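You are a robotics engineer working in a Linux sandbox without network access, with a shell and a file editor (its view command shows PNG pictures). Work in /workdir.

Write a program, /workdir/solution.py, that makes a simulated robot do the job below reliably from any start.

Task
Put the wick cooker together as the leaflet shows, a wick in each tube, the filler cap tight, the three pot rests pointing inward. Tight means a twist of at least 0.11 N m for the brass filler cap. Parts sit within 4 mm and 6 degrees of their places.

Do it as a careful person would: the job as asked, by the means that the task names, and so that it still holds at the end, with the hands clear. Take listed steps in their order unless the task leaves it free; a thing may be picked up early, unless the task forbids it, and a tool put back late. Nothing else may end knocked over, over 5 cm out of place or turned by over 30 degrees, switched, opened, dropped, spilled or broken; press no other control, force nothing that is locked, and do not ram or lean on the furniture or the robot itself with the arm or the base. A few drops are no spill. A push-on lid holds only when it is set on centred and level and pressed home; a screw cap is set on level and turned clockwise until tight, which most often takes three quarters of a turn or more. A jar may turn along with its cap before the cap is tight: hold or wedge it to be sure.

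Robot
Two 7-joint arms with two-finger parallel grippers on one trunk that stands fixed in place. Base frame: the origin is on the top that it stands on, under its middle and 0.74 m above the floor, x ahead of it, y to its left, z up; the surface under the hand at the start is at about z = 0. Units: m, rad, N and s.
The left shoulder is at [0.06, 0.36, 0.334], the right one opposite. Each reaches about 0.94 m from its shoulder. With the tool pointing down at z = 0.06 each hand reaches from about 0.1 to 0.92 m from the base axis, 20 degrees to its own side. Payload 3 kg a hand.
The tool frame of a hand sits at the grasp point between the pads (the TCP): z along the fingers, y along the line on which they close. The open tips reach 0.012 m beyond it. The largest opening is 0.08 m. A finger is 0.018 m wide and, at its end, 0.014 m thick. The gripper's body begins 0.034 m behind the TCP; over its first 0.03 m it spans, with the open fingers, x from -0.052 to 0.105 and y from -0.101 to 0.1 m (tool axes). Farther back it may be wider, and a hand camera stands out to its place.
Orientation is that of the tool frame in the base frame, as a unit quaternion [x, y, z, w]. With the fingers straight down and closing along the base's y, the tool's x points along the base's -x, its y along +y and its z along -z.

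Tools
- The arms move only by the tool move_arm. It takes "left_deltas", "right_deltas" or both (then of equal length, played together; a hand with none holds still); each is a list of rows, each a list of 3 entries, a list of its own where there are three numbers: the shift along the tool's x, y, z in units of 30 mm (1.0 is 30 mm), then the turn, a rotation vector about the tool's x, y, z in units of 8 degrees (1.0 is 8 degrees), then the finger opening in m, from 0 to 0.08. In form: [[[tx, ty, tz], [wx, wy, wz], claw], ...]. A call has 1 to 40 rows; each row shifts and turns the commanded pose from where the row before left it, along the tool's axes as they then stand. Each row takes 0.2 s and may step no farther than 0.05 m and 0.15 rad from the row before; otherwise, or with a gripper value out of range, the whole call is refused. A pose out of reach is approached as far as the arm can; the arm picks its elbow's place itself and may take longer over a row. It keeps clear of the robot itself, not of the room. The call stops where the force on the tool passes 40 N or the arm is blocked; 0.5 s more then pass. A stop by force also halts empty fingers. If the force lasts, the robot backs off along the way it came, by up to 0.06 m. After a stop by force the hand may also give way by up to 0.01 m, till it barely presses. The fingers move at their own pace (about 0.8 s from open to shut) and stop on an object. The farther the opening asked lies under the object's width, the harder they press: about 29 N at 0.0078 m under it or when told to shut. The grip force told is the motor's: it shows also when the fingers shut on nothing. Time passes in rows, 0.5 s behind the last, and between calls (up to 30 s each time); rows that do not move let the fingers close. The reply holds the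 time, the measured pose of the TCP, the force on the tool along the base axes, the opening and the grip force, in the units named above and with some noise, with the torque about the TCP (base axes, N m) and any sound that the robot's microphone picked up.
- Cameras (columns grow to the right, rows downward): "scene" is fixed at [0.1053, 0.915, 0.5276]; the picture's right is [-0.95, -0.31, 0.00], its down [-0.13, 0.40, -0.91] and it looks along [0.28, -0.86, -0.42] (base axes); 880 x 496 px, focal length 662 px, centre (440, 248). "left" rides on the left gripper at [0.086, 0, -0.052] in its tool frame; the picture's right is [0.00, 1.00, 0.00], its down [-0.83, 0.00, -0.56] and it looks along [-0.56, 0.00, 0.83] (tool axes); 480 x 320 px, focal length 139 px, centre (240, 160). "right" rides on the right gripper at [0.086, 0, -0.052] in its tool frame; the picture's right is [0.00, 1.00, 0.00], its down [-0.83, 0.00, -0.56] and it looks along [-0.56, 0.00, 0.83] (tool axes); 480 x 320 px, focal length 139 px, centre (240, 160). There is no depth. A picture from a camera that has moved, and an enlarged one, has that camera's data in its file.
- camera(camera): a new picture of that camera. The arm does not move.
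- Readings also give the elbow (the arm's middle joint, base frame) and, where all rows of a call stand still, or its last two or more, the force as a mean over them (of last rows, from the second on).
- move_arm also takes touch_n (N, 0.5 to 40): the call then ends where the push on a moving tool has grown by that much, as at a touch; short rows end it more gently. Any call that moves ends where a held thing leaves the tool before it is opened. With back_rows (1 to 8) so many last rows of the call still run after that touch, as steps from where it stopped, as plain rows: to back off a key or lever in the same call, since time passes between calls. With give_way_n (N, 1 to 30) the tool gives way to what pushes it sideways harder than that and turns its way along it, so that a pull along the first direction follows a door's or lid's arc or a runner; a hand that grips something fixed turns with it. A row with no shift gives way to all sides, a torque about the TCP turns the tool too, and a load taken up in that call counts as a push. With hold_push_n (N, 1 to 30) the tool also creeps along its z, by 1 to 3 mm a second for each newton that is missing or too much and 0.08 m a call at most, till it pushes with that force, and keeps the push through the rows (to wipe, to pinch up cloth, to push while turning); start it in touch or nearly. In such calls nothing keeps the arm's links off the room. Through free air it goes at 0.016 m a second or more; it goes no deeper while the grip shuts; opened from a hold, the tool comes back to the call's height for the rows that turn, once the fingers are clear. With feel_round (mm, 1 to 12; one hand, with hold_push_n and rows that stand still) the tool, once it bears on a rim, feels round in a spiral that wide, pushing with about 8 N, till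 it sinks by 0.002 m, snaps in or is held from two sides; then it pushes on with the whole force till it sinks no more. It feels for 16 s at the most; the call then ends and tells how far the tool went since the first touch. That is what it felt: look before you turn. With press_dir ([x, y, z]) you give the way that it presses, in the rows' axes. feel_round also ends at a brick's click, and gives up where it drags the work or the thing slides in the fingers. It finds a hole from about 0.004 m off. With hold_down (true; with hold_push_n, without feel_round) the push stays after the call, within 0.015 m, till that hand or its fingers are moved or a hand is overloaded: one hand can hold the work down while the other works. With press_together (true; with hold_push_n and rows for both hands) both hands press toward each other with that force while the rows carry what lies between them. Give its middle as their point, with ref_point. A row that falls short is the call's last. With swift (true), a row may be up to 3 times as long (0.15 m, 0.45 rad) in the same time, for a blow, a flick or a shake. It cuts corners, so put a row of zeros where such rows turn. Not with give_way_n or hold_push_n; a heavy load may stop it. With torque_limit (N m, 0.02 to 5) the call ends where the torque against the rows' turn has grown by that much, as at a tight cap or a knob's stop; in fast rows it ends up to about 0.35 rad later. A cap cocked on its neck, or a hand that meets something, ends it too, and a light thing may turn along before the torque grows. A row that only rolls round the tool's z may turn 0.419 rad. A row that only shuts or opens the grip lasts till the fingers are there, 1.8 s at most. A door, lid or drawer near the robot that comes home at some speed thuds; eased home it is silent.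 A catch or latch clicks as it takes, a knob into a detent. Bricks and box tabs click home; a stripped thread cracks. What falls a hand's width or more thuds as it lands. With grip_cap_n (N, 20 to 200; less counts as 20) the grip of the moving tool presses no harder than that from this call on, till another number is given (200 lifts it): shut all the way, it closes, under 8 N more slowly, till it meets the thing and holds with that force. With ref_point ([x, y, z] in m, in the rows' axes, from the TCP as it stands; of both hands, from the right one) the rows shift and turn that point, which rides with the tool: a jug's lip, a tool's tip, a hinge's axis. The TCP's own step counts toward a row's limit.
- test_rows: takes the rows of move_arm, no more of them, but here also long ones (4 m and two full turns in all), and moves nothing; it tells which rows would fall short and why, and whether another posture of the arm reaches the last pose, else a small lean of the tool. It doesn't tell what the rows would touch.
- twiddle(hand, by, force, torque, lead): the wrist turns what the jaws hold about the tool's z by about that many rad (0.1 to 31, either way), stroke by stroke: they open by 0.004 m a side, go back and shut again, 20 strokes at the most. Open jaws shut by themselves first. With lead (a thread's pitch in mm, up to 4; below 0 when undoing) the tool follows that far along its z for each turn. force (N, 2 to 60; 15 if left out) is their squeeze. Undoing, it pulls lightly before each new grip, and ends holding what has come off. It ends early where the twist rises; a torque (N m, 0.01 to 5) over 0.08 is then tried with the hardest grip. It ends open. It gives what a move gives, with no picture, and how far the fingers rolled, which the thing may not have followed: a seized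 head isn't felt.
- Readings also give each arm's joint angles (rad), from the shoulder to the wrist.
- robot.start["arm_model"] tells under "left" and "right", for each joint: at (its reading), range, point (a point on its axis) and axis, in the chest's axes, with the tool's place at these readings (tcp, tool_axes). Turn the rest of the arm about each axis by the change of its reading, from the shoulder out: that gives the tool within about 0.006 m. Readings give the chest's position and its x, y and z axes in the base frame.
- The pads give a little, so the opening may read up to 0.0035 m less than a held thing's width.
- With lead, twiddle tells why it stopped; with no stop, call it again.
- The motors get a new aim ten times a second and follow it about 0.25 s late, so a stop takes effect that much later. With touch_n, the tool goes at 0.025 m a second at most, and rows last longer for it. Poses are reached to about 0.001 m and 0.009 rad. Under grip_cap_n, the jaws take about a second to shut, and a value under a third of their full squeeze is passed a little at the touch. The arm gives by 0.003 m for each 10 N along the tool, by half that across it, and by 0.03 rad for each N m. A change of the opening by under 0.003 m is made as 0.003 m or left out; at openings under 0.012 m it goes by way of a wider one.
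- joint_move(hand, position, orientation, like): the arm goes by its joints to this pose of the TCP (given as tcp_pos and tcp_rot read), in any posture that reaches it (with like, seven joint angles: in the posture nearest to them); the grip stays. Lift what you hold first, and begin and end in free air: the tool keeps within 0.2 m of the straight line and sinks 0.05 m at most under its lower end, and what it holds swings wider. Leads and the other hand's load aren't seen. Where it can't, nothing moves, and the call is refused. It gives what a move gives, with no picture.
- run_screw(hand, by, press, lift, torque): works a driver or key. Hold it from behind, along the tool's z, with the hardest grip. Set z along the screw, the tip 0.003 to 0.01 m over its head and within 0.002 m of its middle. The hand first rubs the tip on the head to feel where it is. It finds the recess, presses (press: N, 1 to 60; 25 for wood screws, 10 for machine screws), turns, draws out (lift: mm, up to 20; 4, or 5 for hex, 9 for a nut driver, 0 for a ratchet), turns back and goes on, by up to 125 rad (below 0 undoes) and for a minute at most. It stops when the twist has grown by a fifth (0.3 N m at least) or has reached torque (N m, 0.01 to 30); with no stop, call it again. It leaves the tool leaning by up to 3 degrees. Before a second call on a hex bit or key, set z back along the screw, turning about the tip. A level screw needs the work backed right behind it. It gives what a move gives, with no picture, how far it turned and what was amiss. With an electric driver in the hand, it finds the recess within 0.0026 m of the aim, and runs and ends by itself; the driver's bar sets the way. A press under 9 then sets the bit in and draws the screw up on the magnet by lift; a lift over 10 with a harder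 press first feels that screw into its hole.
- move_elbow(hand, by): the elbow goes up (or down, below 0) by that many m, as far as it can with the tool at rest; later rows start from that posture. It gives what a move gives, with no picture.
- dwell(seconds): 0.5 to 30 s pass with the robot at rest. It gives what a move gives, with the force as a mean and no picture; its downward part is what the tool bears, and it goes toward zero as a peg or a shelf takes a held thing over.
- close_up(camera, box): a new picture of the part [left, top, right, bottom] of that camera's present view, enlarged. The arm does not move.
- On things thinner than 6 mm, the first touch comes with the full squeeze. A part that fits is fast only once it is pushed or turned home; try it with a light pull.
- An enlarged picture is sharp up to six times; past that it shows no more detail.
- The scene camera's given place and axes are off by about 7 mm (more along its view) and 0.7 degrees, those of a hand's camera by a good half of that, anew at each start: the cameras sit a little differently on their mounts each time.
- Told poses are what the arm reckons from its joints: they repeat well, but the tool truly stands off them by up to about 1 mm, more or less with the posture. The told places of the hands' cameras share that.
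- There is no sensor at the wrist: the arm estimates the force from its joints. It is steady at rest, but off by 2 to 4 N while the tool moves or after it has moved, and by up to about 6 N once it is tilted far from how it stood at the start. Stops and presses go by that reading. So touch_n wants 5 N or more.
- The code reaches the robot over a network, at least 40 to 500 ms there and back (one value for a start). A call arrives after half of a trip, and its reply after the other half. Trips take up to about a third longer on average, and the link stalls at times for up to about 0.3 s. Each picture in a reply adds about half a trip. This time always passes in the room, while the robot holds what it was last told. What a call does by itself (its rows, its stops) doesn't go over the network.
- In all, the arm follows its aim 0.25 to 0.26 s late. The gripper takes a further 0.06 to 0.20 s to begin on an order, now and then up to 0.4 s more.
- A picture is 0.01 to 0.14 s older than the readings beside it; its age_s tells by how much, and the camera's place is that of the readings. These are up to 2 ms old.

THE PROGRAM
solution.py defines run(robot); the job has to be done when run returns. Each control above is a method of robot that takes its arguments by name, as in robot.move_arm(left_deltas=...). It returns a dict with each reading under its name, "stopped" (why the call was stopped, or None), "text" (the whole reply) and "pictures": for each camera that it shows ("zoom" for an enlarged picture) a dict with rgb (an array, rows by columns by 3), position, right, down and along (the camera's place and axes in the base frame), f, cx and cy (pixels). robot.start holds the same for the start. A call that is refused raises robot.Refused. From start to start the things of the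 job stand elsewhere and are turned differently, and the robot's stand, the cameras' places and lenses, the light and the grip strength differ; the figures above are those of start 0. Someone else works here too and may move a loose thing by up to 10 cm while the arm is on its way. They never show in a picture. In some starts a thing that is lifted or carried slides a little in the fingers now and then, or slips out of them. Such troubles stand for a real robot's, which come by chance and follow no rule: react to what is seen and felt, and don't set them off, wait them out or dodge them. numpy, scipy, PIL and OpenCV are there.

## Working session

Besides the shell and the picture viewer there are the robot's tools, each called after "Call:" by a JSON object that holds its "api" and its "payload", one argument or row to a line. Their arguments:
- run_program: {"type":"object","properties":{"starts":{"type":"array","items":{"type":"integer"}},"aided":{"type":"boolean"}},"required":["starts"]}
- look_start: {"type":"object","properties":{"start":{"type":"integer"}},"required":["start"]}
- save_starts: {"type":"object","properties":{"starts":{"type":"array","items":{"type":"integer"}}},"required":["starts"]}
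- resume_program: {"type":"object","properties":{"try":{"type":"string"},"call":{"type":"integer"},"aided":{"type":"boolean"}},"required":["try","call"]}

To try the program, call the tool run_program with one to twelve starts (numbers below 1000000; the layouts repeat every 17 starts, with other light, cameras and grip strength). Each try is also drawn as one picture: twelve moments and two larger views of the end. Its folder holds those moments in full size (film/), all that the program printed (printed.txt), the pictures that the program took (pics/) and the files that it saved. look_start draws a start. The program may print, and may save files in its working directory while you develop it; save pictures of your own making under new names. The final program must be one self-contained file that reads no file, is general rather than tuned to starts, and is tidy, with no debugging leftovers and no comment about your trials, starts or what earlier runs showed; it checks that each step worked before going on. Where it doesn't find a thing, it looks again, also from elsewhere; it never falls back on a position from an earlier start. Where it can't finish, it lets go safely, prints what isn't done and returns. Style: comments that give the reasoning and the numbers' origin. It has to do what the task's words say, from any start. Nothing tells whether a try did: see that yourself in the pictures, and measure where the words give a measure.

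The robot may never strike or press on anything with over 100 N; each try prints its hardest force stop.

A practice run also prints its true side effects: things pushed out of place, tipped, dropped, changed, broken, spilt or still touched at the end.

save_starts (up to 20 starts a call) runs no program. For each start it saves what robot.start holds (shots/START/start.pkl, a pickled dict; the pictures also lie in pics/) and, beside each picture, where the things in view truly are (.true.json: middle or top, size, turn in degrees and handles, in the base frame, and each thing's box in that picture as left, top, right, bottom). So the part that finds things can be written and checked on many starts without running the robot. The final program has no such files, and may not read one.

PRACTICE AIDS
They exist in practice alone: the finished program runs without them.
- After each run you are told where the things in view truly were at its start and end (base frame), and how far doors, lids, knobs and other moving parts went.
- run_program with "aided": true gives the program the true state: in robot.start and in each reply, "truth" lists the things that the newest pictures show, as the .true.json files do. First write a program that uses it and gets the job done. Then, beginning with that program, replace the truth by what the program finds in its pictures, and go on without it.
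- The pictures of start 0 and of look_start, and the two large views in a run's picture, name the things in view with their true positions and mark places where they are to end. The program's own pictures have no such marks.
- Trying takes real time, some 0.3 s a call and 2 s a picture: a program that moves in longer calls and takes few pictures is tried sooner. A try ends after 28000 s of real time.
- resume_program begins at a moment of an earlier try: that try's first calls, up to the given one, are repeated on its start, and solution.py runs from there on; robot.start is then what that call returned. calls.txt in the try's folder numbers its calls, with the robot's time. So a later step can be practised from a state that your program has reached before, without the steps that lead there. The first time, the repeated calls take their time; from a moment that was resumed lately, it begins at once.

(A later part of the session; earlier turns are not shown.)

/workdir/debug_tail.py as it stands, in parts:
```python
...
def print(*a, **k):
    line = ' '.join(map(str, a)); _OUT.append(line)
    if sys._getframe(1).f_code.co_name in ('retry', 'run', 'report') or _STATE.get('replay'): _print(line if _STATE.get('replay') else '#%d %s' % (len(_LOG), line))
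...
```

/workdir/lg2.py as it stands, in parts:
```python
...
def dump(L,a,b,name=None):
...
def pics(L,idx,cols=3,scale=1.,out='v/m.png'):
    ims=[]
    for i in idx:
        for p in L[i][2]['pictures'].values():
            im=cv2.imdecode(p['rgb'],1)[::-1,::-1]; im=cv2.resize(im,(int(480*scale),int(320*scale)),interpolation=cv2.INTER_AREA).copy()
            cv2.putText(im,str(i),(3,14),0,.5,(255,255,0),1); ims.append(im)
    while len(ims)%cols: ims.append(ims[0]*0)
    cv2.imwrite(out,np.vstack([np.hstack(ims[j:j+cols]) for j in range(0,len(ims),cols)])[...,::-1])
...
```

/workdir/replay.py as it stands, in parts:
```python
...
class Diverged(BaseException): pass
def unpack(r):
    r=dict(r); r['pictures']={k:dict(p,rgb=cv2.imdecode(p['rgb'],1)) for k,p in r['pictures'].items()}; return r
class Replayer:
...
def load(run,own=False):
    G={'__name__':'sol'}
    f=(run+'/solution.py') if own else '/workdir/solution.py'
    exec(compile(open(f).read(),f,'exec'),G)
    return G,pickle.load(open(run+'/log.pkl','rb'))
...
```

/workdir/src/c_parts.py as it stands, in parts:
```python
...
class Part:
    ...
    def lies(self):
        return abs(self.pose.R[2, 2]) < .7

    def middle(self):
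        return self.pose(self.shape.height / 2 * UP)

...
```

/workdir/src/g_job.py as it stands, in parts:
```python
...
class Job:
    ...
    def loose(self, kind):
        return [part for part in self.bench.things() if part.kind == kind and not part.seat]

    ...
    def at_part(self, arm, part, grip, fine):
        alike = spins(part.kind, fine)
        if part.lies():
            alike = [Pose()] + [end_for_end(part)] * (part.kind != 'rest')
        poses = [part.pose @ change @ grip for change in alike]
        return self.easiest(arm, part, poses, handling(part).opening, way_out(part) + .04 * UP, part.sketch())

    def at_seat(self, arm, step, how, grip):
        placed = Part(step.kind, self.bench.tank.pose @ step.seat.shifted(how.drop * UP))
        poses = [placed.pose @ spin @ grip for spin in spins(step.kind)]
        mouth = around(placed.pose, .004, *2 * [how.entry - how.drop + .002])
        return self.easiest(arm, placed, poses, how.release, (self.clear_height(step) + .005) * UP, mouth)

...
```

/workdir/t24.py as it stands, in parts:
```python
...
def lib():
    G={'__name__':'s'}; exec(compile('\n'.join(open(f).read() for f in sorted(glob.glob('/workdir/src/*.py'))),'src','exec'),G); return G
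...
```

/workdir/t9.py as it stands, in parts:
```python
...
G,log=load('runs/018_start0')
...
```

```bash
cd /workdir && grep -v "^    fit" runs/035_start2/debug.txt | cut -c1-200 | head -120; ls runs/035_start2 | head; cat debug_tail.py | head -120
```

```text
  mount right [3.1 1.6 1.1] [ 0.67  0.33 -0.21]
  mount left [4.2 0.5 1.6] [ 0.66 -0.39  0.09]
  scan [ 0.334  -0.2762 -0.    ]
  scan [ 0.336   0.2138 -0.    ]
== wick  call 63 t 106 cpu 22
  plan left [ 0.302  -0.2021  0.066 ] lean 0 yaw -150
  plan left [ 0.3023 -0.2031  0.0659] lean 0 yaw -150
  picked call 75 w 0.0084
DROP wick [ 0.3071 -0.1826  0.1907]
   SOUND 78 None  the tool's z of: [2.967, -3.491] chest position: [-0.0001, 0.0001, 0.334] chest axes: [[1.0, 0.0, 0.0], [0.0, 1.0, 0.0], [0.0, 0.0, 1.0]] heard: thud
Trying again: a part slipped out of the left hand.
== wick  call 80 t 142 cpu 28
  scan [ 0.3162 -0.1775  0.    ]
  plan left [ 0.2519 -0.2027  0.066 ] lean -0 yaw -60
  plan left [ 0.2513 -0.203   0.0659] lean -0 yaw -60
  picked call 105 w 0.0090
== wick  call 118 t 216 cpu 50
  plan left [ 0.3019 -0.2499  0.0661] lean 0 yaw -135
  plan left [ 0.3022 -0.2511  0.0659] lean -0 yaw -135
  picked call 129 w 0.0084
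== wick  call 140 t 250 cpu 56
  plan left [ 0.2522 -0.2501  0.0661] lean -0 yaw -105
  plan left [ 0.2511 -0.2502  0.066 ] lean -0 yaw -105
  picked call 151 w 0.0087
DROP wick [ 0.2673 -0.2353  0.2206]
   SOUND 154 None  the tool's z of: [3.665, -2.269] chest position: [-0.0001, 0.0001, 0.334] chest axes: [[1.0, 0.0, 0.0], [0.0, 1.0, 0.0], [0.0, 0.0, 1.0]] heard: thud
Trying again: a part slipped out of the left hand.
== wick  call 156 t 278 cpu 63
  scan [ 0.2768 -0.2367  0.    ]
  plan left [ 0.2795 -0.2351  0.0674] lean 0 yaw -165
  plan left [ 0.2792 -0.2361  0.066 ] lean -0 yaw -165
   STOP 180 move_arm stopped in row 7 (left hand): the held thing left the tool; the commanded pose is now the measured one
Trying again: a part slipped out of the left hand.
== wick  call 181 t 317 cpu 66
  scan [ 0.2789 -0.236   0.    ]
  plan left [ 0.2796 -0.2356  0.0677] lean 0 yaw -165
  plan left [ 0.279  -0.2366  0.0659] lean -0 yaw -165
  picked call 206 w 0.0087
== wick  call 217 t 370 cpu 70
  plan left [ 0.3023 -0.298   0.0662] lean 0 yaw 135
  plan left [ 0.3018 -0.299   0.0659] lean 0 yaw 135
  picked call 228 w 0.0083
== wick  call 240 t 409 cpu 77
  plan left [ 0.2522 -0.298   0.0661] lean -0 yaw -135
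  plan left [ 0.2522 -0.299   0.0659] lean 0 yaw -135
  picked call 255 w 0.0080
DROP wick [ 0.2704 -0.2698  0.1951]
   SOUND 258 None  the tool's z of: [2.793, -3.665] chest position: [-0.0001, 0.0001, 0.334] chest axes: [[1.0, 0.0, 0.0], [0.0, 1.0, 0.0], [0.0, 0.0, 1.0]] heard: thud
Trying again: a part slipped out of the left hand.
== wick  call 260 t 447 cpu 85
  scan [ 0.2611 -0.2711  0.    ]
Trying again: no wick was found within reach.
== wick  call 266 t 453 cpu 101
FAILED wick no wick was found within reach
== wick  call 266 t 453 cpu 102
Trying again: no wick was found within reach.
== wick  call 266 t 453 cpu 104
Trying again: no wick was found within reach.
== wick  call 266 t 453 cpu 105
FAILED wick no wick was found within reach
== shield  call 266 t 453 cpu 106
  plan left [0.4793 0.131  0.1012] lean 0 yaw -135
  plan left [0.4775 0.1309 0.1018] lean -1 yaw -135
  picked call 278 w 0.0027
== rest  call 288 t 507 cpu 111
  plan right [ 0.4547 -0.1972  0.1278] lean 0 yaw 179
  plan right [ 0.4546 -0.197   0.1279] lean -2 yaw -179
  picked call 301 w 0.0050
DROP rest [ 0.4185 -0.164   0.3106]
   SOUND 303 None  the tool's z of: [4.887, -2.443] chest position: [-0.0001, 0.0001, 0.334] chest axes: [[1.0, 0.0, 0.0], [0.0, 1.0, 0.0], [0.0, 0.0, 1.0]] heard: thud
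Trying again: a part slipped out of the right hand.
== rest  call 305 t 539 cpu 116
  scan [ 0.4196 -0.1636  0.    ]
  plan right [ 0.4545 -0.2474  0.1278] lean 0 yaw 179
  plan right [ 0.4548 -0.2463  0.1277] lean -4 yaw -180
  picked call 321 w 0.0050
== rest  call 340 t 609 cpu 147
  plan right [ 0.4549 -0.2965  0.1281] lean 0 yaw -179
  plan right [ 0.4543 -0.2964  0.1279] lean -1 yaw -179
  picked call 350 w 0.0050
== rest  call 368 t 649 cpu 155
  scan [ 0.334  -0.2762 -0.    ]
Trying again: no pot rest was found within reach.
== rest  call 374 t 657 cpu 179
Trying again: no pot rest was found within reach.
== rest  call 374 t 657 cpu 179
FAILED rest no pot rest was found within reach
calls 376 t 685 cpu 180
calls.txt
debug.txt
film
film.png
log.pkl
pics
printed.txt
solution.py


# ---- development only -------------------------------------------------------------------------
import pickle, time, traceback, sys
np.set_printoptions(suppress=True, linewidth=200, precision=4)
_OUT, _print = [], print
def print(*a, **k):
    line = ' '.join(map(str, a)); _OUT.append(line)
    if sys._getframe(1).f_code.co_name in ('retry', 'run', 'report') or _STATE.get('replay'): _print(line if _STATE.get('replay') else '#%d %s' % (len(_LOG), line))
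_LOG, _STATE = [], {'truth': None, 't': 0, 'n': 0, 'pic': 0}
_NAME = {'cap': 'filler cap', 'spreader': 'spreader', 'wick': 'cotton wick', 'rest': 'pot rest', 'narrow': 'narrow', 'wide': 'wide', 'shield': 'shield', 'tank': 'tank', 'board': 'board'}
def _pack(r):
    r = dict(r)
    r['pictures'] = {k: dict(p, rgb=cv2.imencode('.png', p['rgb'])[1]) for k, p in (r.get('pictures') or {}).items()}
    return r
class _Recorder:
    def __init__(s, robot):
        s.robot, s.start, s.Refused = robot, robot.start, robot.Refused
        _LOG.append(('start', {}, _pack(robot.start)))
    def __getattr__(s, name):
        def call(**kw):
            try: r = getattr(s.robot, name)(**kw)
            except s.Refused as e:
                _LOG.append((name, kw, str(e))); print('   REFUSED', name, str(e)[:200]); raise
            _LOG.append((name, kw, _pack(r))); _STATE['t'] = r.get('time_s', _STATE['t']); _STATE['n'] += 1
            if r.get('pictures'): _STATE['truth'] = r.get('truth'); _STATE['pic'] = len(_LOG) - 1
            if r.get('stopped'): print('   STOP', len(_LOG) - 1, name, r['stopped'])
            if 'sound' in r or 'heard' in r['text'] or 'thud' in r['text']: print('   SOUND', len(_LOG) - 1, r.get('sound'), r['text'][-150:].replace('\n', ' '))
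            return r
        return call
def _mm(v): return '[' + ' '.join('%.1f' % (1000 * x) for x in v) + ']'
def _versus(kind, pose):
    ts = [t for t in _STATE['truth'] or [] if _NAME[kind] in t['name']]
    if not ts: return ''
    mid = pose([.017, 0, .064] if kind == 'rest' else [0, 0, SHAPES[kind].height / 2])
    t = min(ts, key=lambda t: np.linalg.norm(t['centre'] - mid))
    return 'err %s true tilt %s' % (_mm(mid - t['centre']), t['tilt'])
def _wrap(owner, name, after=None, before=None):
    f = getattr(owner, name)
    def g(*a, **k):
        if before: before(*a, **k)
        r = f(*a, **k)
        if after: after(r, *a, **k)
        return r
    setattr(owner, name, g)
def _fit(r, self, *a, **k):
    who = sys._getframe(2).f_code.co_name
    if who in ('search', 'hop'): return
    P = self.pose()
    print('    fit #%d %s %s n%d sup %.2f d %s %s tilt %.1f %s' % (_STATE['pic'], who, self.part.kind, len(self.views), self.support, _mm(self.change[:3]), np.degrees(self.change[3:]).round(1), np.degrees(np.arccos(min(P.R[2, 2], 1))), _versus(self.part.kind, P)))
_wrap(Fit, 'search', _fit); _wrap(Fit, 'descend', _fit)
_wrap(Job, 'mount', before=lambda s, k, *a: print('== %s  call %d t %.0f cpu %.0f' % (k.kind, len(_LOG), _STATE['t'], time.process_time())))
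_wrap(Job, 'scan', before=lambda s, m, *a: print('  scan', m))
_wrap(Job, 'plan', lambda r, s, p, *a: print('  plan', r[0].side, r[1].p, 'lean %.0f yaw %.0f' % (np.degrees(np.arcsin(-r[1].R[2, 0])), np.degrees(np.arctan2(-r[1].R[0, 1], r[1].R[1, 1])))))
_wrap(Job, 'pick', lambda r, s, *a: print('  picked call %d w %.4f' % (len(_LOG), r.width)))
_wrap(Job, 'calibrate', lambda r, s, a: print('  mount', a.side, _mm(a.mount[:3]), np.degrees(a.mount[3:]).round(2)))
_run = run
def run(robot):
    _STATE['replay'] = robot.__class__.__name__ == 'Replayer'
    try: _run(_Recorder(robot))
    except Exception: print(traceback.format_exc())
    print('calls %d t %.0f cpu %.0f' % (len(_LOG), _STATE['t'], time.process_time()))
    if not _STATE['replay']:
        pickle.dump(_LOG, open('log.pkl', 'wb')); open('debug.txt', 'w').write('\n'.join(_OUT) + '\n')
```

```bash
cd /workdir && cat replay.py fake.py t24.py ed.py dryall.sh lg2.py | cut -c1-230
```

```text
"""python replay.py runs/NNN_startS [own]  - replays a recorded run offline; stops where the calls differ"""
import sys,pickle,cv2,numpy as np
from geo import tile,show
class Diverged(BaseException): pass
def unpack(r):
    r=dict(r); r['pictures']={k:dict(p,rgb=cv2.imdecode(p['rgb'],1)) for k,p in r['pictures'].items()}; return r
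class Replayer:
    replay=1
    class Refused(Exception): pass
    def __init__(s,log,stop=None): s.log=log; s.i=0; s.start=unpack(log[0][2]); s.stop=stop
    def __getattr__(s,name):
        def call(**kw):
            s.i+=1
            if s.stop and s.i>s.stop: raise Diverged('stop')
            if s.i>=len(s.log): raise Diverged('end of log; next call %s'%name)
            n,k,r=s.log[s.i]
            if n!=name or (name=='joint_move' and np.linalg.norm(np.subtract(k['position'],kw['position']))>.004): raise Diverged('call %d: %s vs recorded %s'%(s.i,name,n))
            if isinstance(r,str): raise s.Refused(r)
            return unpack(r)
        return call
def load(run,own=False):
    G={'__name__':'sol'}
    f=(run+'/solution.py') if own else '/workdir/solution.py'
    exec(compile(open(f).read(),f,'exec'),G)
    return G,pickle.load(open(run+'/log.pkl','rb'))
def play(G,log,stop=None):
    try: G['run'](Replayer(log,stop))
    except Diverged as e: print('DIVERGED',e)
if __name__=='__main__':
    play(*load(sys.argv[1].rstrip('/'),len(sys.argv)>2))
"""kinematic dry run of the planner with truth in place of pictures"""
import sys,json,glob,pickle,time,numpy as np,data
NAME={'cap':'filler cap','spreader':'spreader','wick':'cotton wick','rest':'pot rest','narrow':'narrow','wide':'wide','shield':'shield','tank':'tank'}
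def world(s):
    T={}
    for f in glob.glob(f'/workdir/shots/{s}/pics/*.true.json'):
        d=json.load(open(f))
        for t in (d if isinstance(d,list) else d.get('things',d)): T[(t['name'],tuple(t.get('centre',[])))]=t
    T=list(T.values())
    if s in data.STARTS: T+=[t for t in data.load(s)[1] if not any(t['name']==u['name'] for u in T)]
    return T
def dry(s,verbose=False,tweak=None):
    G={'__name__':'sol'}; src='\n'.join(open(f).read() for f in sorted(glob.glob('/workdir/src/*.py'))); exec(compile(src,'src','exec'),G)
    Pose,turn,UP,Part,Rot=G['Pose'],G['turn'],G['UP'],G['Part'],G['Rotation']
    T=world(s); start=pickle.load(open(f'/workdir/shots/{s}/start.pkl','rb'))
    lf=[t for t in T if t['name']=='leaflet'][0]; Rb=turn(UP*np.radians(lf['yaw']+90))
    ws=[t for t in T if 'cotton wick' in t['name']]; Rb=turn(UP*np.radians(ws[0]['yaw']+90)); board=Pose(np.mean([t['centre'] for t in ws],0)*[1,1,0]-Rb@[-.085,-.218,0],Rb)
    parts=[]
    for k,n in NAME.items():
        for t in T:
            if n in t['name']:
                h=G['SHAPES'][k].height; c=np.array(t['centre'])
                R=turn(UP*np.radians(t['yaw']+{'rest':180,'tank':-90}.get(k,0)))
                if t['tilt']>2:
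                    l=board.inverse()(c); d=np.abs(l[:2])-[.15,.36]; i=d.argmax(); out=board.R[:,i]*np.sign(l[i])
                    R=turn(np.cross(UP,out)*np.radians(t['tilt']))
                parts.append(Part(k,Pose(c-R@([.017,0,.064] if k=='rest' else [0,0,h/2]),R)))
    if tweak: tweak(G,board,parts)
    tank=[p for p in parts if p.kind=='tank'][0]; parts.remove(tank)
    class Robot:
        class Refused(Exception): pass
        def __init__(r): r.start=start; r.state=dict(start); r.n=0; r.pics=0; r.width={}
        def put(r,side,P,j=None):
            a=[a for a in r.job.arms if a.side==side][0]
            if j is None:
                j,room=a.postures([P]); j=j[0]
                if room[0]<-.05: print('   ROW OUT OF REACH',side,P.p,room)
            r.state[side+'_tcp_pos']=P.p; r.state[side+'_tcp_rot']=Rot.from_matrix(P.R).as_quat(); r.state[side+'_joint angles']=j
            r.n+=1; return dict(r.state,stopped=None,text='')
        def pose(r,side): return Pose(r.state[side+'_tcp_pos'],Rot.from_quat(r.state[side+'_tcp_rot']).as_matrix())
        def move_arm(r,**k):
            side='left' if 'left_deltas' in k else 'right'; P=r.pose(side)
            for t,w,c in k[side+'_deltas']: P=P@Pose(np.array(t)*.03,turn(np.array(w)*np.radians(8)))
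            r.state[side+'_grip_width']=c if c>0 else r.w
            return r.put(side,P)
        def joint_move(r,hand,position,orientation,like): return r.put(hand,Pose(position,Rot.from_quat(orientation).as_matrix()),np.array(like))
        def twiddle(r,hand,**k): return dict(r.put(hand,r.pose(hand)),stopped='the twist at the wrist rose to the torque asked for',**{'fingers rolled':1.})
        def dwell(r,**k): return dict(r.state,stopped=None,text='')
    robot=Robot()
    class V:
        def __init__(v,arm): v.arm,v.tool=arm,arm.tool; robot.pics+=1
    G['Arm'].picture=lambda a,points=None: V(a)
    def ok(f,*a): f.support=1.; return f
    G['Fit'].search=G['Fit'].descend=ok
    G['colour_cast']=lambda v: np.zeros(3); G['Chart']=lambda views,middle,half,*a: (middle,half)
    def guesses(k,ch,n,base=0):
        if k=='board': yield Part(k,board)
        elif k=='tank': yield Part(k,tank.pose)
        elif n: yield from [Part(k,p.pose) for p in parts if p.kind==k and np.all(np.abs(p.pose.p-ch[0])[:2]<ch[1])]
    G['guesses']=guesses; G['sight_tubes']=lambda v,m: tank.pose(G['TUBES']); G['solve_mount']=lambda v,m:(np.zeros(6),tank.pose) if len(v)>=4 else 1/0
    G['turn_tank']=lambda t,v,o=(): ok(G['Fit'](tank,v,np.zeros(6)))
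    G['locate']=lambda p,v,*a,**k: ok(G['Fit'](p,v,np.zeros(6)))
    Job=G['Job']; init=Job.__init__
    def i2(j,r): robot.job=j; init(j,r)
    Job.__init__=i2; pick=Job.pick; out=[]
    plan=Job.plan
    def pl2(j,part,*a):
        r=plan(j,part,*a); robot.w=G['handling'](part).width; return r
    Job.plan=pl2; G['rest_by_ends']=lambda r,*a: r.pose; Job.beside_socket=lambda *a: False
    G['lying_guesses']=lambda k,ch,n: []
    def p2(j,step):
        arm=pick(j,step); R=arm.hold.inverse().R
        out.append('%s:%s%.0f'%(step.kind[:2],arm.side[0],abs(np.degrees(np.arcsin(R[2,0]))))); return arm
    Job.pick=p2
    ps=Job.plan_strokes
    def ps2(j,c):
        r=ps(j,c); out.append('tw:%s%.1f'%(r[0].side[0],r[2])); return r
    Job.plan_strokes=ps2
    t0=time.time(); G['run'](robot); print(s,' '.join(out),'calls',robot.n,'pics',robot.pics,'%.0fs'%(time.time()-t0),flush=True)
if __name__=='__main__':
    for s in map(int,sys.argv[1:]): dry(s)
"""offline access to recorded views with the current library: helpers"""
import sys,pickle,glob,re,cv2,numpy as np
from replay import unpack
np.set_printoptions(suppress=True,precision=2,linewidth=200)
def lib():
    G={'__name__':'s'}; exec(compile('\n'.join(open(f).read() for f in sorted(glob.glob('/workdir/src/*.py'))),'src','exec'),G); return G
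class Run:
    def __init__(s,G,name):
        s.G=G; s.dir=glob.glob('/workdir/runs/'+name.replace(':','_start'))[0]; s.L=pickle.load(open(s.dir+'/log.pkl','rb'))
        class R: start=unpack(s.L[0][2])
        s.arms={side:G['Arm'](R,side) for side in('left','right')}
        s.debug=open(s.dir+'/debug.txt').read()
        for side,a,b in re.findall(r'mount (\w+) \[(.*?)\] \[(.*?)\]',s.debug):
            s.arms[side].mount=np.r_[np.array(a.split(),float)/1000,np.radians(np.array(b.split(),float))]
        for i in range(1,12):
            n,k,r=s.L[i]
            if n=='camera':
                try: s.arms[k['camera']].cast=G['colour_cast'](s.view(i))
                except Exception: pass
    def view(s,i):
        n,k,r=s.L[i]; arm=s.arms[k['camera']]; j=i
        while isinstance(s.L[j][2],str) or 'left_tcp_pos' not in s.L[j][2]: j-=1
        arm.read(s.L[j][2]); v=s.G['View'](list(unpack(r)['pictures'].values())[0],arm); v.truth=r.get('truth'); v.n=i; return v
    def true(s,i,name):
        return [t for t in s.L[i][2].get('truth') or [] if name in t['name']]
def draw(G,fit,v,scale=1.4,box=None):
    im=np.clip(np.exp(v.logs)-6,0,255).astype(np.uint8); o=np.zeros(2)
    if box is not None: im=im[box[1]:box[3],box[0]:box[2]]; o=np.array(box[:2])
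    k=480*scale/im.shape[1]; im=cv2.resize(im,(int(480*scale),int(320*scale)),interpolation=cv2.INTER_CUBIC).copy(); pose=fit.pose()
    _,P,A=fit.outline(v,pose)
    if len(P):
        across,off,con,pix=v.edge_offsets(pose(P),A@pose.R.T,.0007)
        for (u,w),f,c in zip((v.pixels(pose(P))-o+.5)*k-.5,off,con):
            cv2.circle(im,(int(u*16),int(w*16)),14,(255,0,255) if c>.06 and abs(f)<max(.0005,pix) else (255,0,0),-1,cv2.LINE_AA,4)
    im=im[::-1,::-1].copy(); cv2.putText(im,'%d %s %.2f'%(v.n,fit.part.kind,fit.support),(3,14),0,.5,(255,255,0),1); return im
def show(ims,cols=2):
    while len(ims)%cols: ims.append(ims[0]*0)
    cv2.imwrite('/workdir/v/m.png',np.vstack([np.hstack(ims[j:j+cols]) for j in range(0,len(ims),cols)])[...,::-1])
def edit(p,*pairs):
    s=open(p).read()
    for a,b in pairs:
        assert s.count(a)==1,(p,s.count(a),a)
        s=s.replace(a,b)
    open(p,'w').write(s)
def swap(p,a,b,new):
    """replace from the start of a up to the start of b (None: to the end)"""
    s=open(p).read(); assert s.count(a)==1,(a,s.count(a)); i=s.index(a); j=len(s) if b is None else s.index(b,i+1)
    open(p,'w').write(s[:i]+new+s[j:])
export OMP_NUM_THREADS=1 OPENBLAS_NUM_THREADS=1; (python fake.py 0 1 2 3 4 5 6 7 8 > v/o1.txt 2>&1 & python fake.py 9 10 11 12 13 14 15 16 > v/o2.txt 2>&1; wait); cat v/o1.txt v/o2.txt | grep -v "^twiddle\|^The cooker" | uniq
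import pickle,sys,numpy as np,cv2
from scipy.spatial.transform import Rotation as Ro
from geo import tile,show
np.set_printoptions(suppress=True,linewidth=220,precision=4)
def dump(L,a,b,name=None):
    for i in range(a,min(b+1,len(L))):
        n,k,r=L[i]
        if isinstance(r,str): print(i,n,'REFUSED',r); continue
        if r.get('pictures'):
            print(i,n,[(t['name'][-10:],t['centre'],t['tilt'],t['yaw']) for t in r.get('truth') or [] if name and any(x in t['name'] for x in name.split(','))]); continue
        side=k.get('hand') or ('left' if 'left_deltas' in k else 'right')
        R=Ro.from_quat(r[side+'_tcp_rot']).as_matrix()
        print(i,n[:5],side[0],len(k.get(side+'_deltas',[])),{a:b for a,b in k.items() if a not in('left_deltas','right_deltas','like','orientation','hand','position')},np.array(r[side+'_tcp_pos']),'z',R[:,2].round(3),'F',r[side+'_
def pics(L,idx,cols=3,scale=1.,out='v/m.png'):
    ims=[]
    for i in idx:
        for p in L[i][2]['pictures'].values():
            im=cv2.imdecode(p['rgb'],1)[::-1,::-1]; im=cv2.resize(im,(int(480*scale),int(320*scale)),interpolation=cv2.INTER_AREA).copy()
            cv2.putText(im,str(i),(3,14),0,.5,(255,255,0),1); ims.append(im)
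    while len(ims)%cols: ims.append(ims[0]*0)
    cv2.imwrite(out,np.vstack([np.hstack(ims[j:j+cols]) for j in range(0,len(ims),cols)])[...,::-1])
if __name__=='__main__':
    import glob
    run=sys.argv[1] if '/' in sys.argv[1] else glob.glob('runs/'+sys.argv[1].replace(':','_start'))[0]
    L=pickle.load(open(run+'/log.pkl','rb')); a,b=int(sys.argv[2]),int(sys.argv[3])
    dump(L,a,b,sys.argv[4] if len(sys.argv)>4 else None)
    idx=[i for i in range(a,min(b+1,len(L))) if not isinstance(L[i][2],str) and L[i][2].get('pictures')]
    if idx: pics(L,idx[-12:],3,.85)
```

```bash
cd /workdir && python - <<'E'
import lg2,pickle
L=pickle.load(open('runs/035_start2/log.pkl','rb'))
idx=[i for i,(n,k,r) in enumerate(L) if isinstance(r,dict) and r.get('pictures') and (260<=i<=266 or 368<=i<=374)]
print(idx)
lg2.pics(L,idx,3,1.0)
E
```

```text
[261, 263, 265, 369, 371, 373]
```

View /workdir/v/m.png

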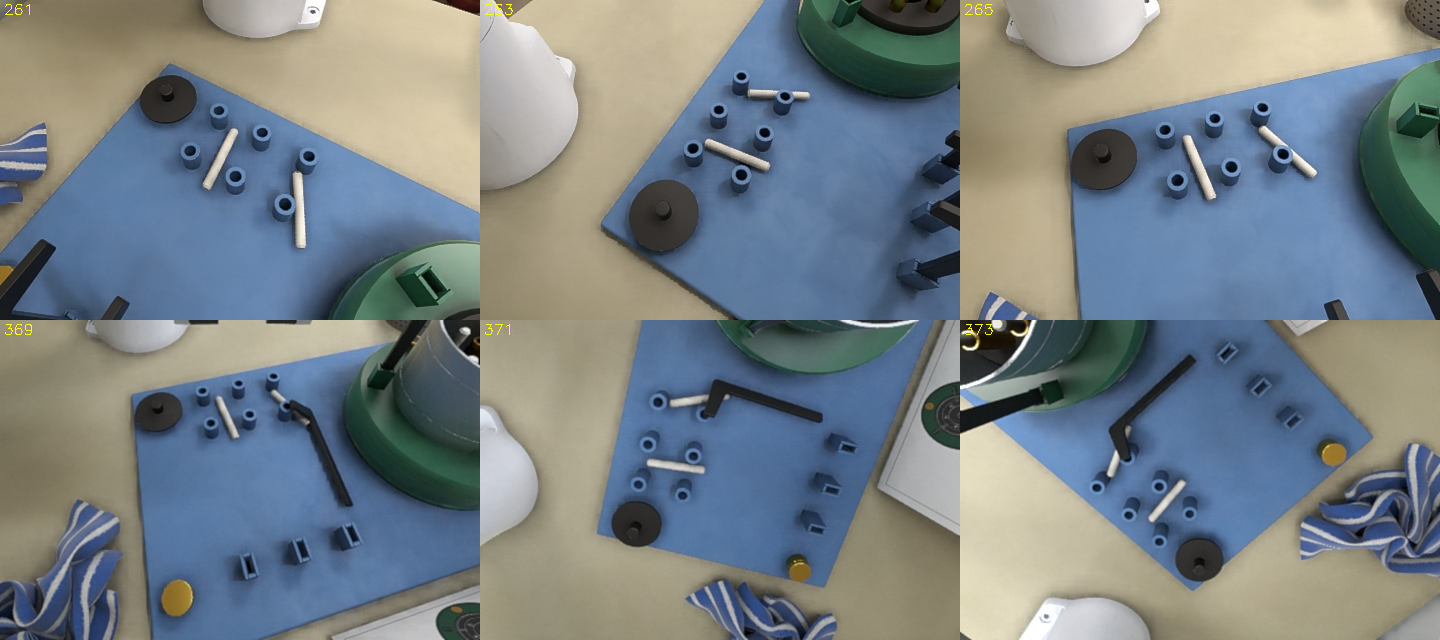

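```bash
cd /workdir && cat > t40.py <<'E'
"""replay a run with its own program and dump the job's state at given calls: python t40.py RUN:START call..."""
import sys,glob,pickle,numpy as np,replay
run=glob.glob('runs/'+sys.argv[1].replace(':','_start'))[0]; stops=sorted(map(int,sys.argv[2:]))
G,log=replay.load(run,True); G['_print']=lambda *a:None
jobs=[]; init=G['Job'].__init__
def i2(j,r): jobs.append(j); init(j,r)
G['Job'].__init__=i2
class R(replay.Replayer):
    def __getattr__(s,name):
        f=replay.Replayer.__getattr__(s,name)
        def call(**kw):
            if s.i in stops:
                j=jobs[0]; b=j.bench; P=lambda p:p and (p.p,p.R)
                pickle.dump(dict(board=P(b.board),tank=P(b.tank.pose),holders=b.holders,floor=b.floor,parts=[(p.kind,P(p.pose),P(p.seat),p.lost) for p in b.parts],call=s.i),open('v/state_%s_%d.pkl'%(sys.argv[1].replace(':','_'),s.i),'wb'))
                print('saved',s.i)
                if s.i==stops[-1]: raise replay.Diverged('done')
            return f(**kw)
        return call
R.__name__='Replayer'
try: G['run'](R(log))
except replay.Diverged as e: print(e)
E
cat > t41.py <<'E'
"""job from a saved state, with the current library"""
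import pickle,numpy as np,t24
def job(G,name,call):
    r=t24.Run(G,name); st=pickle.load(open('v/state_%s_%d.pkl'%(name.replace(':','_'),call),'rb'))
    class Robot: start=t24.unpack(r.L[0][2])
    j=G['Job'](Robot); b=j.bench; P=lambda p:p and G['Pose'](*p)
    b.board=P(st['board']); b.tank=G['Part']('tank',P(st['tank'])); b.holders=st['holders']; b.floor=st['floor']
    for k,p,s,l in st['parts']:
        part=G['Part'](k,P(p)); part.seat,part.lost=P(s),l; b.parts.append(part)
    return j,r
E
time python t40.py 035:2 265 373 | tail -3
```

```text
saved 265
saved 373
done
real	2m50.724s
user	2m50.138s
sys	0m0.199s
```

```bash
cd /workdir && cat > t42.py <<'E'
import t24,t41,numpy as np,time
G=t24.lib()
for call,kind in((265,'wick'),(373,'rest')):
    j,r=t41.job(G,'035:2',call); b=j.bench
    print([(p.kind,p.middle().round(3).tolist(),p.lies(),bool(p.seat)) for p in b.parts if p.kind==kind])
    step=[s for s in j.steps if s.kind==kind][-1 if kind=='rest' else 4]
    for part in j.loose(kind):
        for arm in j.arms:
            print(arm.side,[(round(np.degrees(lean)),round(j.at_part(arm,part,g,False)[1],1),round(j.at_seat(arm,step,G['handling'](part),g)[1],1)) for lean,g in G['grips'](part)])
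E
python t42.py
```

```text
[('wick', [0.362, -0.07, 0.106], np.False_, True), ('wick', [0.395, -0.014, 0.106], np.False_, True), ('wick', [0.329, -0.051, 0.106], np.False_, True), ('wick', [0.293, -0.189, 0.013], np.True_, False), ('wick', [0.395, -0.052, 0.106], np.False_, True), ('wick', [0.287, -0.275, 0.012], np.True_, False)]
right [(44, inf, np.float64(1.5)), (-44, inf, np.float64(0.3)), (52, inf, np.float64(2.5)), (-52, inf, np.float64(0.3)), (60, inf, np.float64(3.1)), (-60, inf, np.float64(0.3)), (68, inf, np.float64(3.2)), (-68, inf, np.float64(0.5)), (76, inf, np.float64(5.0)), (-76, inf, np.float64(0.9))]
left [(44, inf, np.float64(1.5)), (-44, inf, np.float64(0.5)), (52, inf, np.float64(2.5)), (-52, inf, np.float64(0.6)), (60, inf, np.float64(3.1)), (-60, inf, np.float64(0.6)), (68, inf, np.float64(3.3)), (-68, inf, np.float64(0.8)), (76, inf, inf), (-76, inf, np.float64(1.1))]
right [(44, inf, np.float64(1.5)), (-44, inf, np.float64(0.3)), (52, inf, np.float64(2.4)), (-52, inf, np.float64(0.3)), (60, inf, np.float64(3.0)), (-60, inf, np.float64(0.3)), (68, inf, np.float64(3.2)), (-68, inf, np.float64(0.5)), (76, inf, np.float64(5.1)), (-76, inf, np.float64(0.9))]
left [(44, inf, np.float64(1.5)), (-44, inf, np.float64(0.5)), (52, inf, np.float64(2.4)), (-52, inf, np.float64(0.6)), (60, inf, np.float64(3.0)), (-60, inf, np.float64(0.7)), (68, inf, np.float64(3.3)), (-68, inf, np.float64(0.8)), (76, inf, inf), (-76, inf, np.float64(1.2))]
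[('rest', [0.448, -0.032, 0.126], np.False_, True), ('rest', [0.32, -0.106, 0.126], np.False_, True), ('rest', [0.366, -0.175, 0.01], np.True_, False)]
right [(44, inf, np.float64(1.7)), (-44, inf, np.float64(1.7)), (52, inf, np.float64(1.8)), (-52, inf, np.float64(1.8)), (60, inf, np.float64(1.9)), (-60, inf, np.float64(1.9)), (68, inf, np.float64(2.0)), (-68, inf, np.float64(2.0)), (76, inf, np.float64(2.0)), (-76, inf, np.float64(2.0))]
left [(44, inf, np.float64(1.7)), (-44, inf, np.float64(1.7)), (52, inf, np.float64(1.8)), (-52, inf, np.float64(1.8)), (60, inf, np.float64(1.9)), (-60, inf, np.float64(1.9)), (68, inf, np.float64(2.0)), (-68, inf, np.float64(2.0)), (76, inf, np.float64(2.1)), (-76, inf, np.float64(2.1))]
```

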